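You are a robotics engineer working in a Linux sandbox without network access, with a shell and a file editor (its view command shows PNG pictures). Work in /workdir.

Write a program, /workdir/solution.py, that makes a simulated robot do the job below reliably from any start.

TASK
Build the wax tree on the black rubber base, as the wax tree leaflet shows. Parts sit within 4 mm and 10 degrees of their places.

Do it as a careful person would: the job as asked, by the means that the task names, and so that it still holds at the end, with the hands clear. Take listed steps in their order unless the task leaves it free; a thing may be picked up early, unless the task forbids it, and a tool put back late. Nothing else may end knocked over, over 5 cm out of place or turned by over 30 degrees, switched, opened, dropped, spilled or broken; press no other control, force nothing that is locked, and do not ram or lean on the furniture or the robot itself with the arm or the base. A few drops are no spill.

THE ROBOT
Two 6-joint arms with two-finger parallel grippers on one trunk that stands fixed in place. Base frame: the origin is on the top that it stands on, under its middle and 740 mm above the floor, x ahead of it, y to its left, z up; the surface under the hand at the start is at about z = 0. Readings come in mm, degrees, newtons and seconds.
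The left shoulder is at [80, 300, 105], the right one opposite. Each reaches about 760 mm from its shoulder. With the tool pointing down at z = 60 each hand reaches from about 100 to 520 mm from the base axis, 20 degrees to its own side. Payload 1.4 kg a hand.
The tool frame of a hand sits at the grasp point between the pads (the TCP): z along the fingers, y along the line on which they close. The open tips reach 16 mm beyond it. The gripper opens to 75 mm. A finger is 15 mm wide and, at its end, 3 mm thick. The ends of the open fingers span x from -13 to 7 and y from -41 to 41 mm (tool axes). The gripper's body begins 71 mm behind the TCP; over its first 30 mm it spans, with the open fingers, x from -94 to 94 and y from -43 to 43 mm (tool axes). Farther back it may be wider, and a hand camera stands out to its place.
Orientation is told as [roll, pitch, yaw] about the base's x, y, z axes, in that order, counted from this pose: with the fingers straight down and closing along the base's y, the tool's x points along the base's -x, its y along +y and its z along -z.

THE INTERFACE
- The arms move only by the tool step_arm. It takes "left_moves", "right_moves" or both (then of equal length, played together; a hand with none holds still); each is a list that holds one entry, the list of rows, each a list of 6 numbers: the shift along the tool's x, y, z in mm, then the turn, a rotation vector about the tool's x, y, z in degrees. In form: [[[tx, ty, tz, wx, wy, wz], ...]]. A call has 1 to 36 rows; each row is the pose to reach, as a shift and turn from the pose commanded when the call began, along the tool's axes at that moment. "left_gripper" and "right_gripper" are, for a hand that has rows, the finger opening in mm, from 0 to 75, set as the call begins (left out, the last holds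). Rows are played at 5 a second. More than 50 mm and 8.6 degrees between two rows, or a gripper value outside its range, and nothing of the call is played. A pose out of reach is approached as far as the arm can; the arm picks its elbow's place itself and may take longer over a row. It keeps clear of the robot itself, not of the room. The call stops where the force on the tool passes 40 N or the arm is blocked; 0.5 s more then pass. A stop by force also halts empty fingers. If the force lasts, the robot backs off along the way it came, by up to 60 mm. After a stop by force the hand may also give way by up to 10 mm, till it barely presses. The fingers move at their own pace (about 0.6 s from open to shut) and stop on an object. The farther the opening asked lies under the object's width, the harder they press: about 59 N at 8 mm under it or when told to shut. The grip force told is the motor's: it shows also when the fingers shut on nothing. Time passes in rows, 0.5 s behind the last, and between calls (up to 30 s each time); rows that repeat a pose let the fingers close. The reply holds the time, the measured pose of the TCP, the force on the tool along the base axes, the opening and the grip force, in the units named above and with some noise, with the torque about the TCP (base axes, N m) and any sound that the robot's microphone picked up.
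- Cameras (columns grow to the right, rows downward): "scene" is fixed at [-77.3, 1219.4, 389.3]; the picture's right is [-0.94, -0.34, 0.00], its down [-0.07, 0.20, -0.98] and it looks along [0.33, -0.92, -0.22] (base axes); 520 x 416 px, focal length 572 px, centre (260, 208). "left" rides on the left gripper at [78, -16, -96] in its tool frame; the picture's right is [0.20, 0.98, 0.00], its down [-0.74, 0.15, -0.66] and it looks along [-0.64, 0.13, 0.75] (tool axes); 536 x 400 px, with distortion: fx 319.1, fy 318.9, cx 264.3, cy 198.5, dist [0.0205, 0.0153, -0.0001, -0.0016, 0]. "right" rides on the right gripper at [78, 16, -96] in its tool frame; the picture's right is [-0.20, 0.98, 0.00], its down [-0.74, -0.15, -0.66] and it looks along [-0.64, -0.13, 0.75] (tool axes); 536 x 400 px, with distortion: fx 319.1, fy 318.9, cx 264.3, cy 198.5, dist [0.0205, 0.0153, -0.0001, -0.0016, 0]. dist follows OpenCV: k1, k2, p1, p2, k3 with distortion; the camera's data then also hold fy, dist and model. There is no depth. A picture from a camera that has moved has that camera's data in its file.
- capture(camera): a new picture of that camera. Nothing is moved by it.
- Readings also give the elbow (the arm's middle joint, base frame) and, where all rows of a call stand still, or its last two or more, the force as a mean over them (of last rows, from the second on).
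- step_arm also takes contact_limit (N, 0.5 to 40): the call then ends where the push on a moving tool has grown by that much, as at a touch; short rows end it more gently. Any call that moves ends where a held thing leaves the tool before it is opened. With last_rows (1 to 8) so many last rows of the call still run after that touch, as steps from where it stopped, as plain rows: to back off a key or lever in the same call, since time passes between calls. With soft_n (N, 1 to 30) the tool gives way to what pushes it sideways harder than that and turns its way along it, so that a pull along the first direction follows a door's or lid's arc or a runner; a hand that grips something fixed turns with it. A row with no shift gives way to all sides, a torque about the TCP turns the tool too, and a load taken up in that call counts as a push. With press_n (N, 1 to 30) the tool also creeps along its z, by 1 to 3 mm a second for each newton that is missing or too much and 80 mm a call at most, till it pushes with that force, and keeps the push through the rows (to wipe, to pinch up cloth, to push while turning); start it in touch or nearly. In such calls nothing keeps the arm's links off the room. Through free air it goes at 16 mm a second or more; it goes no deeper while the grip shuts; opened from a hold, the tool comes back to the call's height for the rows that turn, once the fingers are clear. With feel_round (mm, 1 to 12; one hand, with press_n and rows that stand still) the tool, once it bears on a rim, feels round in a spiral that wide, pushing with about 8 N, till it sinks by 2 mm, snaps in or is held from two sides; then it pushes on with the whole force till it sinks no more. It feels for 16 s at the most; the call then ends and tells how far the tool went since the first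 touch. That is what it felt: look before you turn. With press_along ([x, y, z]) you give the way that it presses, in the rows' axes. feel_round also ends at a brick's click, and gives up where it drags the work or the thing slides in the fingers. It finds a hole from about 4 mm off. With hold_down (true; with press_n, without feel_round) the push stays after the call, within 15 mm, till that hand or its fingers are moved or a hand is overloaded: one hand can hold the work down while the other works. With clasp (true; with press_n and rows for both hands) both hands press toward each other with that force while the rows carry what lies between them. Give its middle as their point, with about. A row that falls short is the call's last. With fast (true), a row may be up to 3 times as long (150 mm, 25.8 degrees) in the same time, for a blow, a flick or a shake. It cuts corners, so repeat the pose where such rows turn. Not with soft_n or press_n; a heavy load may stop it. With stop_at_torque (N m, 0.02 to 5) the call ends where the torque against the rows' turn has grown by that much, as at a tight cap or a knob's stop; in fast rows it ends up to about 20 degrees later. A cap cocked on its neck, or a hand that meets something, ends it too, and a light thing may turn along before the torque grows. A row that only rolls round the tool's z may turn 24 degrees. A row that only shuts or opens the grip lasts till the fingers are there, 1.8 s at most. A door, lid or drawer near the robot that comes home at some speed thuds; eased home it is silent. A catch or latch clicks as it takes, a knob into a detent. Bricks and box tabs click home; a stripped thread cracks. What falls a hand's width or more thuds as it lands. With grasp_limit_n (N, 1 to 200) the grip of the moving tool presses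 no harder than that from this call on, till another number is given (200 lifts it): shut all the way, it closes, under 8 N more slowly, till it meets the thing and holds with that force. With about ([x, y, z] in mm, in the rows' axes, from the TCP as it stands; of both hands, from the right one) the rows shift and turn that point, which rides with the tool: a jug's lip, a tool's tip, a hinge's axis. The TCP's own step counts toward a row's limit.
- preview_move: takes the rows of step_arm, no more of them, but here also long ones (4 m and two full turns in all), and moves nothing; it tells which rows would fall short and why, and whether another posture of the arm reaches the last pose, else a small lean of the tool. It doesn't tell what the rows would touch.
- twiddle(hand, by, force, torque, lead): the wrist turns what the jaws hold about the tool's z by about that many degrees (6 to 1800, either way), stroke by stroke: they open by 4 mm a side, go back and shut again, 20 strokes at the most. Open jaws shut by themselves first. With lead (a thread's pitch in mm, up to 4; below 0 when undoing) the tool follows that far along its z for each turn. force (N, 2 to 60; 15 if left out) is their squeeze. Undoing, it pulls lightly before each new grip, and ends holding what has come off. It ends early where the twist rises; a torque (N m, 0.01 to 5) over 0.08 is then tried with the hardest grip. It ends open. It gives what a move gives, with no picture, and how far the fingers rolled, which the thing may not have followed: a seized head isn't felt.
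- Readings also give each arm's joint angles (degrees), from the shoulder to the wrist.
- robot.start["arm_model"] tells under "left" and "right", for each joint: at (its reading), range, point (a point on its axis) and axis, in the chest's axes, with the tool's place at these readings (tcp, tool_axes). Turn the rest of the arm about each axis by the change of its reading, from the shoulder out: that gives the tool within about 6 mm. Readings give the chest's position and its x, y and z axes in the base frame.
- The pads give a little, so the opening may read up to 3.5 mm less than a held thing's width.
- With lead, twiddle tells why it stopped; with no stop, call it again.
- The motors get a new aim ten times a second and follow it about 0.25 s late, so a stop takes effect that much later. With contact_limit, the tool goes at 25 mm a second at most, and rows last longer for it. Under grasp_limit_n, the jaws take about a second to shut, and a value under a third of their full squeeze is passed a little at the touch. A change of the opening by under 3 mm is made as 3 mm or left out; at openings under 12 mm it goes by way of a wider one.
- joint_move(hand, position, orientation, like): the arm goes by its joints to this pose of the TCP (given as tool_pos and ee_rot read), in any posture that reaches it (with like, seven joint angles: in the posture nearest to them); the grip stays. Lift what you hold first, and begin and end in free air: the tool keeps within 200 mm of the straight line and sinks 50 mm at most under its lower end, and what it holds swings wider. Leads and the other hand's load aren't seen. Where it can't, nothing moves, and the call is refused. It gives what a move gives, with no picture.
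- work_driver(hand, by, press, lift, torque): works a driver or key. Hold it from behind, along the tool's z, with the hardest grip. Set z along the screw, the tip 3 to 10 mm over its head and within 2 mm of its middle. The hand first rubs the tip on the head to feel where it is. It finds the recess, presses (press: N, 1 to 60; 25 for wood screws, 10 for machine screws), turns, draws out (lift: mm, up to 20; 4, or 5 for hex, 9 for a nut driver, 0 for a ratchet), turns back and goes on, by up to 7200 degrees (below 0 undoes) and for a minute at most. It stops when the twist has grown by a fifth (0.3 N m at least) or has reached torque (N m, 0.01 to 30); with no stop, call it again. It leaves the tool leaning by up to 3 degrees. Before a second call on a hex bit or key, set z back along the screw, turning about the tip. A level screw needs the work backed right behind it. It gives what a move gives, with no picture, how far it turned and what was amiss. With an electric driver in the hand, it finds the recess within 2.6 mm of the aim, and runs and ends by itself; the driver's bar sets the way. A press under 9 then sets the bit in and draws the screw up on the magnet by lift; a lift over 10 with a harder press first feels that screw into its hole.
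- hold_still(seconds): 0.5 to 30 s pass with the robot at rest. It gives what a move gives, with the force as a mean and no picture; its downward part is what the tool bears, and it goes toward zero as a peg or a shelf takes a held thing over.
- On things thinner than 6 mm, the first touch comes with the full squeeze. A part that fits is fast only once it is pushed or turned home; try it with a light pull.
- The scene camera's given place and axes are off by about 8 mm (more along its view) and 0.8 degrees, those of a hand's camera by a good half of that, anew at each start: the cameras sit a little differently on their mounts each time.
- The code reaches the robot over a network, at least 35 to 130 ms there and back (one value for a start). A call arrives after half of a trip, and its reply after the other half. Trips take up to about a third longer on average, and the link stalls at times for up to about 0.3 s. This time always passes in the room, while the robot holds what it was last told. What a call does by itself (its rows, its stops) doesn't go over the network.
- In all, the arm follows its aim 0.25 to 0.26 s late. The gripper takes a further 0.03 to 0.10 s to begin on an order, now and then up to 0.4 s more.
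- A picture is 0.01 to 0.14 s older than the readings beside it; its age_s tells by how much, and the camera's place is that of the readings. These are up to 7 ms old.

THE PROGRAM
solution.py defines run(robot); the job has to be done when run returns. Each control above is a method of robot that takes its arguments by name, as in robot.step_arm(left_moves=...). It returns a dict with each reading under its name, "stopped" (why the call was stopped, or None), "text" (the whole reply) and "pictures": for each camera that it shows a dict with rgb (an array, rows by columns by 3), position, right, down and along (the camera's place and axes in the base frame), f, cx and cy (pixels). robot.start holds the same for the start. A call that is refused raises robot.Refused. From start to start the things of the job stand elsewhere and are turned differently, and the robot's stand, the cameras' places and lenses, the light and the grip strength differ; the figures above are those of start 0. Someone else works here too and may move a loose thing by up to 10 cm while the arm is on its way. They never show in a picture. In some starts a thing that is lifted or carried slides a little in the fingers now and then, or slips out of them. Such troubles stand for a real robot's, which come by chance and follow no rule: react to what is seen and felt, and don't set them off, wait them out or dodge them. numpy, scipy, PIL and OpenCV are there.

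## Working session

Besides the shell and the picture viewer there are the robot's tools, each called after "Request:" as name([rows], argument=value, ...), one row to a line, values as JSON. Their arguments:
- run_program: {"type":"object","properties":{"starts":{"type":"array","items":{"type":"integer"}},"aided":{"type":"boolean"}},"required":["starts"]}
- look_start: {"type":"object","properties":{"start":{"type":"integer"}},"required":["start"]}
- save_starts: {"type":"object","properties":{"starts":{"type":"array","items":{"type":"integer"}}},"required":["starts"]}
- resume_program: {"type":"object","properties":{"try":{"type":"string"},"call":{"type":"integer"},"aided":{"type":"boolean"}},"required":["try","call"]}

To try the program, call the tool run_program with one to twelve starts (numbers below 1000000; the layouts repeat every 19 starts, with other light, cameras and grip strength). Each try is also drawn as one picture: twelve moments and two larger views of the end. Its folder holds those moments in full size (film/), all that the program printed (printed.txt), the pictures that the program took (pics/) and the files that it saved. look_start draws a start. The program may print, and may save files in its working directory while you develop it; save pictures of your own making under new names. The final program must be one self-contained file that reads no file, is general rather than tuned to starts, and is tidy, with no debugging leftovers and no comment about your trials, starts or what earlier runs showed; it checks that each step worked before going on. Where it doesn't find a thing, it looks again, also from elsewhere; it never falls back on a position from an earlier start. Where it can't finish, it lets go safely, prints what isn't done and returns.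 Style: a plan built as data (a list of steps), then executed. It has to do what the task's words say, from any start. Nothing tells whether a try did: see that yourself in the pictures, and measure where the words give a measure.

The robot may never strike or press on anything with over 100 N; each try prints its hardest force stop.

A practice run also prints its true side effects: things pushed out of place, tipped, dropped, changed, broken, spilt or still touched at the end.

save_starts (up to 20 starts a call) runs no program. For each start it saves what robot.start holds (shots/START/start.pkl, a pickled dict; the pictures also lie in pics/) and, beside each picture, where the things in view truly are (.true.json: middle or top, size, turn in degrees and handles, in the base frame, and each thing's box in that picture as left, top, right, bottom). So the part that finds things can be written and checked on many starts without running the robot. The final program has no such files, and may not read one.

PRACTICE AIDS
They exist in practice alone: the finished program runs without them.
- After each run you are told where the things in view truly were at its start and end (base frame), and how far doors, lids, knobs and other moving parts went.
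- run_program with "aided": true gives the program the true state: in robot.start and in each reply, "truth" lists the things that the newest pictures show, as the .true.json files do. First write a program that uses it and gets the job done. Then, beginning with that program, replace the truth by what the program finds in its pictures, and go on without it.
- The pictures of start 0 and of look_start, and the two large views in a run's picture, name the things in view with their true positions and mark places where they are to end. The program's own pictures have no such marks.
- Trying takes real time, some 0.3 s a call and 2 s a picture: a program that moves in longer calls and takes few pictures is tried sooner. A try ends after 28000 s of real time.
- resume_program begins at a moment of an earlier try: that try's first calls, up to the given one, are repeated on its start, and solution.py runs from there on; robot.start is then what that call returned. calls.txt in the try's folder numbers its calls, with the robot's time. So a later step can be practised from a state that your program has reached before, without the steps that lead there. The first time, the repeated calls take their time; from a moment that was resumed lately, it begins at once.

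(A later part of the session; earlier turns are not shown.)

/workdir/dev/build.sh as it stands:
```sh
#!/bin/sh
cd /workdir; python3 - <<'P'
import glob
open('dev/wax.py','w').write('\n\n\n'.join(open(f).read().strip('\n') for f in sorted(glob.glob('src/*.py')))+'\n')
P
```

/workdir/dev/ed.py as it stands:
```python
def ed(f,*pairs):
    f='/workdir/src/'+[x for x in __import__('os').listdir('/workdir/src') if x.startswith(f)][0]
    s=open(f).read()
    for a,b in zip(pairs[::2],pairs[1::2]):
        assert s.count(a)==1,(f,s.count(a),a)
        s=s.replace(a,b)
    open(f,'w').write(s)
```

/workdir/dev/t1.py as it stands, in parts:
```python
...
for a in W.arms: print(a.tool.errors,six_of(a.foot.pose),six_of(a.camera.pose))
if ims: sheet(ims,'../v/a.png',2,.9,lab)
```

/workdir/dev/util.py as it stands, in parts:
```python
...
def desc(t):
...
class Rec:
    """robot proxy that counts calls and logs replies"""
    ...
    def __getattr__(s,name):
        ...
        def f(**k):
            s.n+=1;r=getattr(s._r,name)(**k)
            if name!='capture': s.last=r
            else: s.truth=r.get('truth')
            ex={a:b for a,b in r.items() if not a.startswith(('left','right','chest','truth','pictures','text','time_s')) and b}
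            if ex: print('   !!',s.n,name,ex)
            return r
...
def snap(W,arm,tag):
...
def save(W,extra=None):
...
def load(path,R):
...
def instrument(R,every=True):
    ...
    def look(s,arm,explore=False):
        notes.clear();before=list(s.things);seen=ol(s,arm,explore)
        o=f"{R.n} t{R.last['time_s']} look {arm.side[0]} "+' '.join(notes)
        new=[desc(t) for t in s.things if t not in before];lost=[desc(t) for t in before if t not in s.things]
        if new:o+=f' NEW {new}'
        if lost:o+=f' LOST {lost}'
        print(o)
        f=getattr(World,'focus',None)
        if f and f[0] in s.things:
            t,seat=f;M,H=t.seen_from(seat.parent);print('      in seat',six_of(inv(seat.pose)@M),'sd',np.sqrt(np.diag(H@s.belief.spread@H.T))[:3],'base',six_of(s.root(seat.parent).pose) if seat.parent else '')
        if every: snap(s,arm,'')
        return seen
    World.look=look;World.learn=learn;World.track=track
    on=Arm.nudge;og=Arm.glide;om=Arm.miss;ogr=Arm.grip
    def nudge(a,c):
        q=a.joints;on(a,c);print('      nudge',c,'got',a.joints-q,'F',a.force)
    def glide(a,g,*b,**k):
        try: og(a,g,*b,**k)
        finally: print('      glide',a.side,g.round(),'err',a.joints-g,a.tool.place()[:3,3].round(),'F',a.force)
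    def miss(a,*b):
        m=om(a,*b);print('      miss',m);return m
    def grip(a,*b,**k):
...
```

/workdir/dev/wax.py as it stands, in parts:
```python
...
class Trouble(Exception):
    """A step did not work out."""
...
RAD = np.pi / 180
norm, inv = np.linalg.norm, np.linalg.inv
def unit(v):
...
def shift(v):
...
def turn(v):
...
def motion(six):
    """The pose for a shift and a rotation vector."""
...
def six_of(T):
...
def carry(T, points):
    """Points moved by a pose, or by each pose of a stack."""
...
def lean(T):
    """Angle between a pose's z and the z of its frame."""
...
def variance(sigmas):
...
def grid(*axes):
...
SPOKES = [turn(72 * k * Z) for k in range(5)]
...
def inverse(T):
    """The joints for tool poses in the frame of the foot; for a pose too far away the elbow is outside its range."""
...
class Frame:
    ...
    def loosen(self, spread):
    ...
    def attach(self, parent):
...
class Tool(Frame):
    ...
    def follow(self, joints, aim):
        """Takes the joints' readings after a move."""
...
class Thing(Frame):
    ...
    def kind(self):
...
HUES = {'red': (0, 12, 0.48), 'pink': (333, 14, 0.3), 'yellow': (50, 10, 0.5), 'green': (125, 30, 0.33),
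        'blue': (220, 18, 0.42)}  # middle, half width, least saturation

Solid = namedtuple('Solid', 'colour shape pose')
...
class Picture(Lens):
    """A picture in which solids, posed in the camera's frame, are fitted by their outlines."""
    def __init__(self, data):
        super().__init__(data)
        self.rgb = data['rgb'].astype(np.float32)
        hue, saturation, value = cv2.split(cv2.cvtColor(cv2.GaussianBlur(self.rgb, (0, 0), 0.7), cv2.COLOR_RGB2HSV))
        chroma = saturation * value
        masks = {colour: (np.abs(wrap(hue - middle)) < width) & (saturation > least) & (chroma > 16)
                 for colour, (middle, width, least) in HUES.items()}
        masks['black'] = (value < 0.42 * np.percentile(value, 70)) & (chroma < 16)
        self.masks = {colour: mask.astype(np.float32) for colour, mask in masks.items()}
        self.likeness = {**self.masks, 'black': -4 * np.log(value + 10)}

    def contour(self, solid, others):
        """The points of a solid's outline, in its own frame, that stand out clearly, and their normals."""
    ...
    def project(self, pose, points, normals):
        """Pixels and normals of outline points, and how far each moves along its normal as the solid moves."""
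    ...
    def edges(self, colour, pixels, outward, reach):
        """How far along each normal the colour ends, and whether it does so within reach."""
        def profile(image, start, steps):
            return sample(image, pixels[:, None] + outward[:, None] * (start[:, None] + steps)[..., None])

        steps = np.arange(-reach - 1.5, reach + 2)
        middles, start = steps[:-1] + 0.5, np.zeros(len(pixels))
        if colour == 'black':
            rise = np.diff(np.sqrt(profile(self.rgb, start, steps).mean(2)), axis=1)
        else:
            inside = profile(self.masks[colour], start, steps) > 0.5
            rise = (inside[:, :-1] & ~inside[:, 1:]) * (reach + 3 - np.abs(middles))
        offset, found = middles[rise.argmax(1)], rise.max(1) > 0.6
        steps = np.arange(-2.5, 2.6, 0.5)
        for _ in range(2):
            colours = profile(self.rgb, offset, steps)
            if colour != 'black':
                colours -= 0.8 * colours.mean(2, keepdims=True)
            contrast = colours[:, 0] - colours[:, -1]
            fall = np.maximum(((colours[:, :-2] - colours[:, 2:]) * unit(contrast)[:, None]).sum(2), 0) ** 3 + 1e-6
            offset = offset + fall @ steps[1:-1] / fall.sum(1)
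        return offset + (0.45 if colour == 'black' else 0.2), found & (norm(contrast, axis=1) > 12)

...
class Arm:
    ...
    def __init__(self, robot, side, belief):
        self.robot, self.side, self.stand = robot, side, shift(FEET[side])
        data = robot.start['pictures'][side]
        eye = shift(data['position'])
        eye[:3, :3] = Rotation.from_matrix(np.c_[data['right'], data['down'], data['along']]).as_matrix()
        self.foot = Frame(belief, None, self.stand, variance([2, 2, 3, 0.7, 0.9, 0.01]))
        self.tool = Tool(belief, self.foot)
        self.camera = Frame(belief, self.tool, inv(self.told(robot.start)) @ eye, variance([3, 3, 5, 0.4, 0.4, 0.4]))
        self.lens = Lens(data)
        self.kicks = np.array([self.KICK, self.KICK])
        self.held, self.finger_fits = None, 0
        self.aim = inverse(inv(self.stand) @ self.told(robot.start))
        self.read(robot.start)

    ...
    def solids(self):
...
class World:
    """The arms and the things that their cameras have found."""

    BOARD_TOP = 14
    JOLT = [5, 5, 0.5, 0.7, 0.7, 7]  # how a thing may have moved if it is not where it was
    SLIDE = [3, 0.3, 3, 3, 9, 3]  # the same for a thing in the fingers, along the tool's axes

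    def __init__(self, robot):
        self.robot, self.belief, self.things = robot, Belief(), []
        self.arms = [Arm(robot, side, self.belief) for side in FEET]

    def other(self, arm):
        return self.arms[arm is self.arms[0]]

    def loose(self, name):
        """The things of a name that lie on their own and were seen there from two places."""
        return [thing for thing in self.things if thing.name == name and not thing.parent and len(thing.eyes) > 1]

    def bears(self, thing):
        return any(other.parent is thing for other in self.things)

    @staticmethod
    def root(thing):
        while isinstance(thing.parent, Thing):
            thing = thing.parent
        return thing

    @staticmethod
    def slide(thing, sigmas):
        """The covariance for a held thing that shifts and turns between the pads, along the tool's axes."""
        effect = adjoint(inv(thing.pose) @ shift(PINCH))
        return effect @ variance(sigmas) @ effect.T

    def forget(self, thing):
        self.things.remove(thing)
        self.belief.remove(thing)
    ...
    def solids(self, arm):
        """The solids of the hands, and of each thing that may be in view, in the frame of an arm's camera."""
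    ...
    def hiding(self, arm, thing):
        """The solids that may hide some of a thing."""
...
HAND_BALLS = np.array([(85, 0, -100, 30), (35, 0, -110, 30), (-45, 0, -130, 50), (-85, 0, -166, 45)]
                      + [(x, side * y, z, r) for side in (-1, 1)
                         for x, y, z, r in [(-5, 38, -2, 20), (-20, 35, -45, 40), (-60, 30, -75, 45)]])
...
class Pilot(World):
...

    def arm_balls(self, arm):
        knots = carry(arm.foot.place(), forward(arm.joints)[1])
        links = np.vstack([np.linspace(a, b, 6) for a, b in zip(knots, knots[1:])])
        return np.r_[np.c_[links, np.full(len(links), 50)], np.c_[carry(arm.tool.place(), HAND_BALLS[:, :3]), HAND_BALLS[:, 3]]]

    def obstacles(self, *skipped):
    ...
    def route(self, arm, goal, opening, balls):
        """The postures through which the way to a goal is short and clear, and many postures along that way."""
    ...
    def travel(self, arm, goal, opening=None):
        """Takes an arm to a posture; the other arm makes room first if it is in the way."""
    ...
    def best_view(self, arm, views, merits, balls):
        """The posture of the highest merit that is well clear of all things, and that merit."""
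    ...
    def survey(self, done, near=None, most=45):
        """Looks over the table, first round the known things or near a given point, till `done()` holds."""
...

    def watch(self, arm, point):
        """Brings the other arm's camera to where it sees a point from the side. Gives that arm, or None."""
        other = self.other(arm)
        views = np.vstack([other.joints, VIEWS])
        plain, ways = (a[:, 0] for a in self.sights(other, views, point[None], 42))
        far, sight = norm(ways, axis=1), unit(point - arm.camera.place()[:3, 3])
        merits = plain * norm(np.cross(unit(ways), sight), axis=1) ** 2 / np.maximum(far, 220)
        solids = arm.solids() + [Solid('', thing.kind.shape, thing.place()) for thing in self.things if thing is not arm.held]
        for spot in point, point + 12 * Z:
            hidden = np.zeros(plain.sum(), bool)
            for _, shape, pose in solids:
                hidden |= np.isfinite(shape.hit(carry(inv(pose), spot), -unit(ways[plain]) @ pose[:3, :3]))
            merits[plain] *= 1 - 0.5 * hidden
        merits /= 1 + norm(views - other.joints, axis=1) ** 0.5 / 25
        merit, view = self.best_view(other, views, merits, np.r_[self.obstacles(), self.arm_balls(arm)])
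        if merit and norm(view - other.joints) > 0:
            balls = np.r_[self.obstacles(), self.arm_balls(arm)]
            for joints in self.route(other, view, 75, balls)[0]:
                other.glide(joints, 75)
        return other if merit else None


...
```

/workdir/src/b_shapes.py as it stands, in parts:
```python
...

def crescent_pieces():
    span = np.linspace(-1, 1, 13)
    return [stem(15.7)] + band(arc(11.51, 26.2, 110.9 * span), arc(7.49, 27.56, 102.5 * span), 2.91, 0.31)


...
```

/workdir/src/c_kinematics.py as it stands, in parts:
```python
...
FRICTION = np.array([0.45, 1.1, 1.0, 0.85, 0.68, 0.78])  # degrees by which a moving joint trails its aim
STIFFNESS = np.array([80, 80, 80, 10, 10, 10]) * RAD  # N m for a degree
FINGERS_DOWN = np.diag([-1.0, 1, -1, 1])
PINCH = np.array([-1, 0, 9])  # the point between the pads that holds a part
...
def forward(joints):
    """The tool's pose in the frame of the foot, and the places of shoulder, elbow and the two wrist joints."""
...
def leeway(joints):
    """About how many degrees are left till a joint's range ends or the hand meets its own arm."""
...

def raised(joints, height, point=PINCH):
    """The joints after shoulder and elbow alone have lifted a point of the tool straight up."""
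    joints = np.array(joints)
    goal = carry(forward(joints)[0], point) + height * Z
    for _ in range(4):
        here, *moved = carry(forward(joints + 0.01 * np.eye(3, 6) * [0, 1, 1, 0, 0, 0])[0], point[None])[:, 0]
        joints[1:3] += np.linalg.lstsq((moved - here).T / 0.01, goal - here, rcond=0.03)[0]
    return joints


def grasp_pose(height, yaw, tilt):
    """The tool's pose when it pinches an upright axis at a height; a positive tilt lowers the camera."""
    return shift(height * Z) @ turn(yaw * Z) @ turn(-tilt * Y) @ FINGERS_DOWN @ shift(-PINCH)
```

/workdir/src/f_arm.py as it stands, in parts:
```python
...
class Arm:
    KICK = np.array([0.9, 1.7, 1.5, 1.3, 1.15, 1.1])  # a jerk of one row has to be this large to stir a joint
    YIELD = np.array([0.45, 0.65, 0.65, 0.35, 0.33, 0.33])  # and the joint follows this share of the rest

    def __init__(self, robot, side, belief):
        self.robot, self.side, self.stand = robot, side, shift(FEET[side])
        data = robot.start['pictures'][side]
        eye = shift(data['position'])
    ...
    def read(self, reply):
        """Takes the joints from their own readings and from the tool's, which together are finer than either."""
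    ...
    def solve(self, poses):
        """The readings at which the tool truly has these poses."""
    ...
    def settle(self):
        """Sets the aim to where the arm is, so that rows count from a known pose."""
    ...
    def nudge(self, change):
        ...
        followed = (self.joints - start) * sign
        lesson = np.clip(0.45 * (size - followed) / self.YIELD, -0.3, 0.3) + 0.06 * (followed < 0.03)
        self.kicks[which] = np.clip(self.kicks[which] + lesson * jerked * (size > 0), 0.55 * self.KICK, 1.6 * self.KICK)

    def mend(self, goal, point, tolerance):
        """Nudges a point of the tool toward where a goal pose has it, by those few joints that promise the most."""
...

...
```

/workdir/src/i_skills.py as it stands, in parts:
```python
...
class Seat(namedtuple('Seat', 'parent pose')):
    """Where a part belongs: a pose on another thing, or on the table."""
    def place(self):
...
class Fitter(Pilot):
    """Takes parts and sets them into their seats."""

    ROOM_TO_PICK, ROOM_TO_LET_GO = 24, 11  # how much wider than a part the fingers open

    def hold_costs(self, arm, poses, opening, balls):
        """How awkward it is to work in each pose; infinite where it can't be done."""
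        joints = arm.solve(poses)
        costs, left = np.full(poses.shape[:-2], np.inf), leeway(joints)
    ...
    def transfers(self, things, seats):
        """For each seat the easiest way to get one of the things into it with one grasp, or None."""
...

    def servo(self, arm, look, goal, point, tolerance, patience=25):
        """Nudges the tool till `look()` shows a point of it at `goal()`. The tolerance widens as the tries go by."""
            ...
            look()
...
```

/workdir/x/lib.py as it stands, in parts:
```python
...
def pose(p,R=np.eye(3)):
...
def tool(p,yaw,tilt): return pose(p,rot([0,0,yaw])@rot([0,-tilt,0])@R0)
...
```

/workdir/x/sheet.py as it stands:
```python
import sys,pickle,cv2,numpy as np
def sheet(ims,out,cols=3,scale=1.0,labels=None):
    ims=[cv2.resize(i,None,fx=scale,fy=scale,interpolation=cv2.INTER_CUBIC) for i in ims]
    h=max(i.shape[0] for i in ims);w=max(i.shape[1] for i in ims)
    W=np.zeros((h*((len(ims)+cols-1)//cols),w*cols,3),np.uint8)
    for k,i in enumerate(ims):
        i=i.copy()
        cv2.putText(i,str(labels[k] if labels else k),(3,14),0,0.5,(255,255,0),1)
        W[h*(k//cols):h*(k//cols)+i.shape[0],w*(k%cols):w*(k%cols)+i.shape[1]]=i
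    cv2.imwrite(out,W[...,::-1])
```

```bash
cd /workdir/dev && cat > t2.py <<'E'
from util import *
import json
from PIL import Image
class R: pass
W,_=load('../runs/015_start19/ck_188.pkl',R())
d=json.load(open('../runs/015_start19/pics/260_right.json'));d['rgb']=np.array(Image.open('../runs/015_start19/pics/260_right.png').convert('RGB'))
arm=W.arms[1];eye=shift(d['position']);eye[:3,:3]=Rotation.from_matrix(np.c_[d['right'],d['down'],d['along']]).as_matrix()
import glob
d0=json.load(open(sorted(glob.glob('../runs/015_start19/pics/*right.json'))[0]))
mount=shift([78,16,-96]);mount[:3,:3]=Rotation.from_matrix(np.array([[-.2,.98,0],[-.74,-.15,-.66],[-.64,-.13,.75]]).T).as_matrix()
q=inverse(inv(arm.stand)@eye@inv(mount));print(q)
arm.joints=arm.aim=q;arm.opening=30;arm.tool.follow(q,q);arm.tool.loosen(variance(np.r_[[.7]*6,[0]*18]))
W.robot.capture=lambda camera:{'pictures':{camera:d}}
W.look(arm);W.look(arm)
p=Picture(d);ims=[]
for t,s in W.solids(arm)[1].items():
    if t.name in('ring','crescent') and s.pose[2,3]<190:
        P,N=p.contour(s,W.hiding(arm,t))
        if len(P)<14: continue
        px,o,_=p.project(s.pose,P,N);off,f=p.edges(s.colour,px,o,2)
        print(t.name,f.mean(),off[f].mean(),off[f].std())
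        c=px.mean(0).astype(int)-40;K=8
        for src in p.rgb,np.repeat(p.masks[s.colour][...,None],3,2)*120:
            im=cv2.resize(cv2.warpAffine(src,np.c_[np.eye(2),-c],(80,80)).astype(np.uint8),None,fx=K,fy=K,interpolation=0)
            for u,n,e,ok in zip(px,o,off,f):
                a=((u-c+.5)*K).astype(int);b=((u+n*e-c+.5)*K).astype(int)
                cv2.circle(im,a,1,(255,255,0),-1);cv2.circle(im,b,2,(0,255,255) if ok else (255,0,0),-1)
            ims.append(im)
sheet(ims[0:6:2]+ims[1:6:2],'../v/a.png',3,1)
E
OMP_NUM_THREADS=1 python3 t2.py
```

```text
[ 21.93  -6.09 129.44  44.41  22.01 -58.58]
ring 0.8514851485148515 -0.19985567118751568 0.39255949260055395
ring 0.5520833333333334 -0.353695493566464 0.25687275031459045
```

View /workdir/v/a.png

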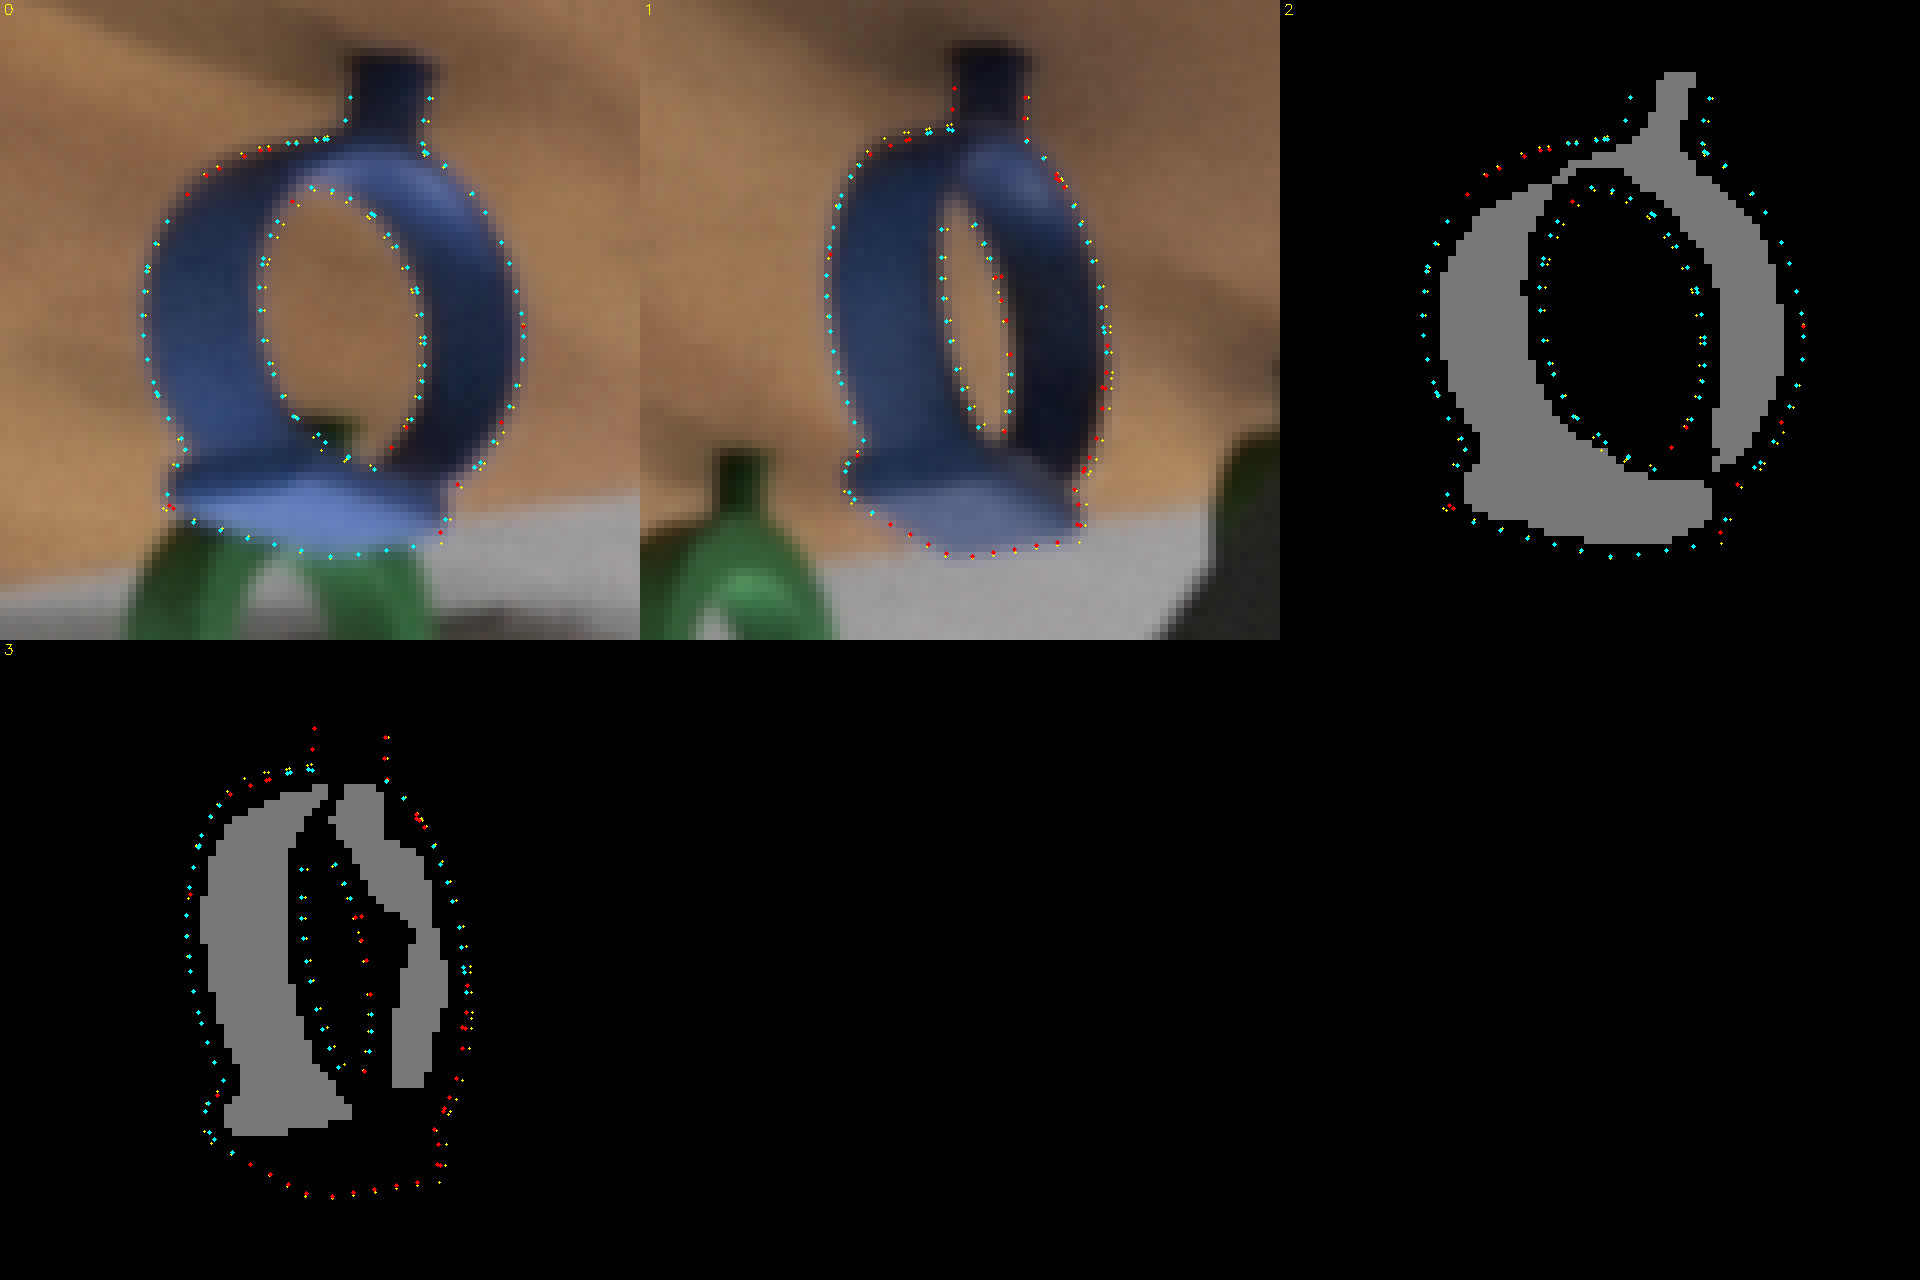

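```bash
cd /workdir/dev && cat > e1.py <<'E'
from ed import ed
ed('e_',"'blue': (220, 18, 0.42)","'blue': (222, 20, 0.34)",
 "(saturation > least) & (chroma > 16)","(saturation > least) & (chroma > 12)",
 "steps = np.arange(-reach - 1.5, reach + 2)\n","steps = np.arange(-reach - (1.5 if colour == 'black' else 2.5), reach + 2)  # blur eats into the masks\n",
 "* (reach + 3 - np.abs(middles))","* (reach + 3 - np.abs(middles + 0.7))")
s=open('../src/c_kinematics.py').read()
a=s.index('def raised');b=s.index('def grasp_pose')
s=s[:a]+'''def raised(joints, height):
    """The joints that have the pads higher up; the hand tips as far as it must to get there."""
    pinch = forward(joints)[0] @ shift(PINCH)
    across = carry(turn(joints[0] * Z), Y) @ pinch[:3, :3]
    tips = np.arange(-30, 31, 2)
    options = inverse(shift(height * Z) @ pinch @ np.array([turn(tip * across) for tip in tips]) @ shift(-PINCH))
    return options[np.argmax(np.minimum(leeway(options), 3) - np.abs(tips) / 100)]


'''+s[b:]
open('../src/c_kinematics.py','w').write(s)
s=open('../src/f_arm.py').read()
a=s.index('    def glide');b=s.index('    def nudge');c=s.index('    def mend')
s=s[:a]+'''    def course(self, goal, pace, straight):
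        """Rows to a posture, with the aim ahead of each joint by its friction."""
        way = goal - self.joints
        poses = forward(np.linspace(self.joints, goal, 9))[0]
        steps = 8 * six_of(inv(poses[:-1]) @ poses[1:])
        count = 2 + int(max(norm(steps[:, :3], axis=1).max() / 26, norm(steps[:, 3:], axis=1).max() / 5) / pace)
        halfway = inverse(poses[0] @ motion(six_of(inv(poses[0]) @ poses[-1]) / 2))
        bow = 4 * (halfway - self.joints - way / 2) * straight
        shares = (1 - np.cos(np.linspace(0, np.pi, count + 1)[1:, None])) / 2
        slopes = way + (1 - 2 * shares) * bow
        return self.joints + shares * (way + (1 - shares) * bow) + FRICTION * np.sign(slopes) * (np.abs(slopes) > 0.3)

    def glide(self, goal, opening=None, pace=1.0, straight=False):
        rows = self.course(goal, pace, straight)
        self.play([rows, rows[-1], goal], opening)
        if np.abs(self.joints - goal).max() > 3:
            self.settle()
            raise Trouble(f'the {self.side} arm fell short')

    def lift(self, height):
        self.glide(raised(self.joints, height), pace=0.4, straight=True)

    def press(self, goal, point, force):
        """Goes to a posture nearby and bears down at a point of the tool. Then it lets up and stays where it is."""
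        lead = -force * self.rates(point)[2] / (1000 * RAD * STIFFNESS)
        rows = self.course(goal, 0.15, False)
        self.play([rows, rows[-1] + lead / 2] + [rows[-1] + lead] * 3)
        self.play([self.joints])

    def sink(self, point, depth):
        """Lowers a point of the tool by the shoulder alone, on a known arc, while friction locks the other joints."""
        change = -SHOULDER * depth / self.rates(point)[2, 1]
        rows = self.joints + FRICTION * np.sign(change) + np.outer([0, 0.3, 0.65, 1, 1], change)
        self.play([rows, self.joints + change])

'''+s[b:c].replace('0.06 * (followed < 0.03)','0.1 * (followed < 0.03)')+'''    def strictness(self, point, tolerance):
        """Like `rates`, in tolerances; a shift sideways counts as it will be when the shoulder has made up the height."""
        rates = self.rates(point)
        slant = rates[:, 1] / rates[2, 1] * [1, 1, 0, 1, 1, 1]
        return (rates - np.outer(slant, rates[2])) / np.array(tolerance)[:, None]

    def mend(self, goal, rates):
        """Nudges the arm toward a posture, by those few joints that promise the most."""
        error = rates @ (goal - self.joints)
        chosen = grid(*[(0, 1)] * 6)[1:]
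        changes = chosen * (np.linalg.pinv(rates * chosen[:, None]) @ error)
        scatter = chosen * np.clip(0.06 + 0.35 * np.abs(changes), self.FINEST, 0.25) * norm(rates, axis=0)
        change = changes[np.argmin(((error - changes @ rates.T) ** 2 + scatter ** 2).sum(1))]
        if leeway(self.joints + change) < 0:
            raise Trouble(f'the {self.side} arm does not reach that far')
        self.nudge(change / max(1, np.abs(change).max() / 4))
'''
s=s.replace("share of the rest\n","share of the rest\n    FINEST = np.array([0.08, 0.2, 0.2, 0.06, 0.06, 0.06])  # give or take this much\n")
open('../src/f_arm.py','w').write(s)
ed('c_',"FINGERS_DOWN =","SHOULDER = np.eye(6)[1]\nFINGERS_DOWN =")
ed('g_',"JOLT = [5, 5, 0.5, 0.7, 0.7, 7]","JOLT = [5, 5, 0.05, 0.1, 0.1, 7]")
s=open('../src/i_skills.py').read()
a=s.index('    def servo')
s=s[:a]+'''    def servo(self, arm, look, goal, point, tolerance, patience=30):
        """Nudges an arm till `look()` shows it in the posture `goal()`. The tolerance widens as the tries go by."""
        for tries in range(patience):
            look()
            rates = arm.strictness(point, tolerance)
            if norm(rates @ (goal() - arm.joints)) < 1.3 + 1.5 * tries / patience:
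                return
            arm.mend(goal(), rates)
        raise Trouble(f'the {arm.side} hand does not come to rest at its goal')

    def confirm(self, arms, *things):
        """Looks with some arms, and makes sure that no picture speaks against these things' places."""
        for arm in arms:
            self.look(arm)
        for thing in things:
            if thing.misses or thing not in self.things:
                raise Trouble(f'the {thing.name} is not where it should be')

    def pick(self, arm, thing, grasp, width):
        def goal():
            return arm.solve(thing.place() @ grasp)

        def look():
            self.confirm([arm], thing)

        self.travel(arm, raised(goal(), 65), width + self.ROOM_TO_PICK)
        for height in 32, 3:
            look()
            arm.glide(raised(goal(), height), pace=0.6)
        self.servo(arm, look, goal, PINCH, [0.9, 0.9, 1.5, 2, 2, 3])
        arm.grip(0, grasp_limit_n=self.SQUEEZE)
        thing.attach(arm.tool)
        arm.held = thing
        thing.loosen(self.slide(thing, [0.4, 1.2, 0.4, 2, 1.5, 3]))
        look()
        arm.lift(55)
        thing.loosen(self.slide(thing, self.CREEP))
        look()

    def touched(self, thing, seat):
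        """Allows for what a touch may do to a held thing and to the tree."""
        thing.loosen(self.slide(thing, self.CREEP))
        self.root(seat.parent).loosen(variance([0.4, 0.4, 0.01, 0.02, 0.02, 0.5]))
        if seat.parent.parent:
            seat.parent.loosen(variance([0.05, 0.05, 0.1, 0.3, 0.3, 0.7]))

    def put(self, arm, seat, width):
        thing, depth = arm.held, arm.held.kind.depth

        def tip():
            return thing.pose[:3, 3]

        def goal(height):
            return arm.solve(seat.place() @ shift(height * Z) @ inv(thing.pose))

        def hover():
            return goal(depth) + SHOULDER * self.HOVER / arm.rates(tip())[2, 1]

        def height():
            return (inv(seat.place()) @ thing.place())[2, 3]

        def look():
            self.confirm(eyes, thing, seat.parent)

        self.travel(arm, raised(goal(depth), 45))
        self.confirm([arm], thing, seat.parent)
        eyes = [arm] + self.watch(arm, carry(seat.place(), (depth + 5) * Z), goal(depth))
        look()
        arm.glide(raised(goal(depth), 7), pace=0.6, straight=True)
        for _ in range(5):
            self.servo(arm, look, hover, tip(), [0.25, 0.25, 1.6, 1.3, 1.3, 2.5 if thing.kind.period else 15])
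            arm.sink(tip(), height() - depth + 3.5)
            self.touched(thing, seat)
            look()
            if height() < depth - 1:
                break
            arm.sink(tip(), -self.HOVER)
        else:
            raise Trouble(f'the {thing.name} does not find its seat')
        for force in 4, 9, 15, 22:
            arm.press(raised(arm.joints, -height()), tip(), force)
            self.touched(thing, seat)
            look()
            if height() < 0.9:
                break
        arm.grip(width + self.ROOM_TO_LET_GO)
        thing.attach(seat.parent)
        arm.held = None
        self.root(thing).loosen(variance([0.4, 0.4, 0.01, 0.02, 0.02, 0.5]))
        thing.loosen(variance([0.3, 0.3, 0.5, 1.5, 1.5, 2]))
        look()
        arm.lift(50)
        look()
'''
s=s.replace("the fingers open\n","the fingers open\n    SQUEEZE = 30  # N\n    HOVER = 3  # a part is lined up this far over its seat's rim\n    CREEP = [0.2, 0.05, 0.2, 0.4, 1, 0.4]  # how a part may shift between the pads as it is pulled or pushed\n")
open('../src/i_skills.py','w').write(s)
ed('h_','''    def arm_balls(self, arm):
        knots = carry(arm.foot.place(), forward(arm.joints)[1])
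        links = np.vstack([np.linspace(a, b, 6) for a, b in zip(knots, knots[1:])])
        return np.r_[np.c_[links, np.full(len(links), 50)], np.c_[carry(arm.tool.place(), HAND_BALLS[:, :3]), HAND_BALLS[:, 3]]]
''','''    @staticmethod
    def arm_balls(arm, joints=None):
        joints = arm.joints if joints is None else joints
        knots = carry(arm.foot.place(), forward(joints)[1])
        links = np.vstack([np.linspace(a, b, 6) for a, b in zip(knots, knots[1:])])
        return np.r_[np.c_[links, np.full(len(links), 50)], np.c_[carry(arm.poses(joints), HAND_BALLS[:, :3]), HAND_BALLS[:, 3]]]
''','''    def watch(self, arm, point):
        """Brings the other arm's camera to where it sees a point from the side. Gives that arm, or None."""''',
'''    def watch(self, arm, point, goal):
        """Brings the other camera to where it sees a point from the side while an arm works there; gives its arm or none."""''',
'''        merit, view = self.best_view(other, views, merits, np.r_[self.obstacles(), self.arm_balls(arm)])
''','''        balls = np.r_[self.obstacles(), self.arm_balls(arm)]
        merit, view = self.best_view(other, views, merits, np.r_[balls, self.arm_balls(arm, goal)])
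''','''            balls = np.r_[self.obstacles(), self.arm_balls(arm)]
            for joints in self.route(other''','''            for joints in self.route(other''',
"return other if merit else None","return [other] if merit else []",
"unit(point - arm.camera.place()[:3, 3])","unit(point - (arm.poses(goal) @ arm.camera.pose)[:3, 3])",
'''        solids = arm.solids() + [Solid('', thing.kind.shape, thing.place()) for thing in self.things if thing is not arm.held]
''','''        solids = [solid._replace(pose=arm.poses(goal) @ inv(arm.tool.place()) @ solid.pose) for solid in arm.solids()]
        solids += [Solid('', thing.kind.shape, thing.place()) for thing in self.things if thing is not arm.held]
''')
s=open('util.py').read()
a=s.index('    on=Arm.nudge')
s=s[:a]+'''    on=Arm.nudge;og=Arm.glide;ogr=Arm.grip;op=Arm.play;om=Arm.mend;osk=Arm.sink;opr=Arm.press;oput=Fitter.put
    def nudge(a,c):
        q=a.joints;tag[0]='nudge';on(a,c);print('      nudge',c,'got',a.joints-q)
    def glide(a,g,*b,**k):
        tag[0]='glide'
        try: og(a,g,*b,**k)
        finally: print('      glide',a.side,g.round(),'err',a.joints-g,a.tool.place()[:3,3].round(),'F',a.force)
    def mend(a,g,r):
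        print('      error',r@(g-a.joints));om(a,g,r)
    def grip(a,*b,**k):
        tag[0]='grip';ogr(a,*b,**k);print('      grip',b,a.opening,R.last[a.side+'_gripper_force'])
    def sink(a,p,d):
        q=a.joints;tag[0]='sink';osk(a,p,d);print(f'      SINK {d:.1f}',a.joints-q,'F',a.force)
    def press(a,g,p,f):
        q=a.joints;tag[0]='press';opr(a,g,p,f);print('      PRESS',f,g-q,'got',a.joints-q,'F',R.log[-2]['F'])
    def play(a,rows,*b,**k):
        e=dict(n=R.n,side=a.side,tag=tag[0],q0=a.joints,aim0=a.aim,rows=np.vstack(rows),held=a.held and a.held.name)
        op(a,rows,*b,**k);e.update(q1=a.joints,F=a.force);R.log.append(e);pickle.dump(e,open('moves.pkl','ab'))
    def put(s,arm,seat,*b):
        World.focus=(arm.held,seat)
        try: return oput(s,arm,seat,*b)
        finally: World.focus=None
    tag=[''];Arm.nudge=nudge;Arm.glide=glide;Arm.grip=grip;Arm.play=play;Arm.mend=mend;Arm.sink=sink;Arm.press=press;Fitter.put=put
def records(path):
    f=open(path,'rb')
    while True:
        try: yield pickle.load(f)
        except EOFError: return
'''
s=s.replace("        if every: snap(s,arm,'')\n","""        if every: snap(s,arm,'')
        back=inv(arm.camera.place())
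        pickle.dump(dict(n=R.n,side=arm.side,cam=arm.camera.place(),tools=[(back@a.tool.place(),a.opening) for a in s.arms],things=[(t.name,back@t.place(),t in seen,t.misses) for t in s.things]),open('looks.pkl','ab'))
""")
open('util.py','w').write(s)
E
python3 e1.py && sh build.sh && cat > ../solution.py <<'E'
import sys; sys.path.insert(0,'/workdir/dev')
from util import *
NEED=dict(base=1,button=1,wheel=3,star=1,ring=5,crescent=5,drop=5)
def run(robot):
    R=Rec(robot);W=Fitter(R);instrument(R)
    for a in W.arms:
        a.settle();W.look(a,True)
    print(W.survey(lambda:all(len(W.loose(k))>=n for k,n in NEED.items())))
    top=W.loose('base')[0]
    try:
      for name,pose in[('button',shift(8*Z)),('wheel',shift(30*Z))]+[('ring',None)]*5+[('wheel',shift(46*Z))]+[('crescent',None)]*5+[('wheel',shift(46*Z))]+[('drop',None)]*5+[('star',shift(46*Z))]:
        save(W,top)
        seats=[Seat(top,pose)] if pose is not None else [Seat(top,T@shift([0,31,3.4])) for T in SPOKES]
        seats=[s for s in seats if not any(t.parent is top and norm(t.pose[:2,3]-s.pose[:2,3])<10 for t in W.things)]
        t0=time.time();T=W.transfers(W.loose(name),seats);print('COSTS',[t and round(t.cost,1) for t in T],time.time()-t0)
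        t=max(filter(None,T),key=lambda t:t.cost)
        print('TRANSFER',t.arm.side,desc(t.thing),t.width,180-lean(t.grasp))
        W.pick(t.arm,t.thing,t.grasp,t.width);print('in hand',six_of(t.grasp@t.thing.pose))
        W.put(t.arm,t.seat,t.width)
        if pose is not None: top=t.thing
    except Trouble as e: print('TROUBLE',e)
    print('\n'*60+' '*3000)
E
```

```text
(no output)
```

Request:
run_program(starts=[19], aided=true)

```text
start 19: the program ran to its end; ended at 219 s after 230 calls; force stops 0; side effects: wax ring is still touched; picture: runs/016_start19/film.png
truly, at the start (base frame, mm): rubber sprue base middle [385.0, 41.0, 13.0], turned 142.0 degrees; wax sprue button middle [147.0, 178.0, 21.0], turned -57.0 degrees; wax runner wheel middle [281.0, 267.0, 29.0], turned -57.0 degrees; wax ring pattern middle [292.0, -172.0, 24.0], turned -96.0 degrees; wax ring pattern middle [338.0, -177.0, 24.0], turned -96.0 degrees; wax ring pattern middle [384.0, -181.0, 24.0], turned -96.0 degrees; wax ring pattern middle [430.0, -186.0, 24.0], turned -96.0 degrees; wax ring pattern middle [475.0, -190.0, 24.0], turned -96.0 degrees; wax runner wheel middle [416.0, 433.0, 29.0], turned -86.0 degrees; wax crescent pattern middle [297.0, -122.0, 20.0], turned -96.0 degrees; wax crescent pattern middle [343.0, -127.0, 20.0], turned -96.0 degrees; wax crescent pattern middle [389.0, -132.0, 20.0], turned -96.0 degrees; wax crescent pattern middle [435.0, -136.0, 20.0], turned -96.0 degrees; wax crescent pattern middle [480.0, -141.0, 20.0], turned -96.0 degrees; wax runner wheel middle [419.0, 335.0, 29.0], turned -81.0 degrees; wax drop pattern middle [244.0, 166.0, 24.0], turned -87.0 degrees
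truly, at the end (base frame, mm): rubber sprue base middle [384.0, 40.0, 13.0], turned 141.0 degrees; wax sprue button middle [384.0, 40.0, 29.0], turned 5.0 degrees; wax runner wheel middle [378.0, 35.0, 67.0], turned -47.0 degrees; wax ring pattern middle [360.0, 19.0, 56.0], turned -45.0 degrees; wax ring pattern middle [338.0, -177.0, 24.0], turned -96.0 degrees; wax ring pattern middle [384.0, -181.0, 24.0], turned -96.0 degrees; wax ring pattern middle [430.0, -186.0, 24.0], turned -96.0 degrees; wax ring pattern middle [475.0, -190.0, 24.0], turned -96.0 degrees; wax runner wheel middle [416.0, 433.0, 29.0], turned -86.0 degrees; wax crescent pattern middle [297.0, -122.0, 20.0], turned -96.0 degrees; wax crescent pattern middle [343.0, -127.0, 20.0], turned -96.0 degrees; wax crescent pattern middle [389.0, -132.0, 20.0], turned -96.0 degrees; wax crescent pattern middle [435.0, -136.0, 20.0], turned -96.0 degrees; wax crescent pattern middle [480.0, -141.0, 20.0], turned -96.0 degrees; wax runner wheel middle [419.0, 335.0, 29.0], turned -81.0 degrees; wax drop pattern middle [244.0, 166.0, 24.0], turned -87.0 degrees
```

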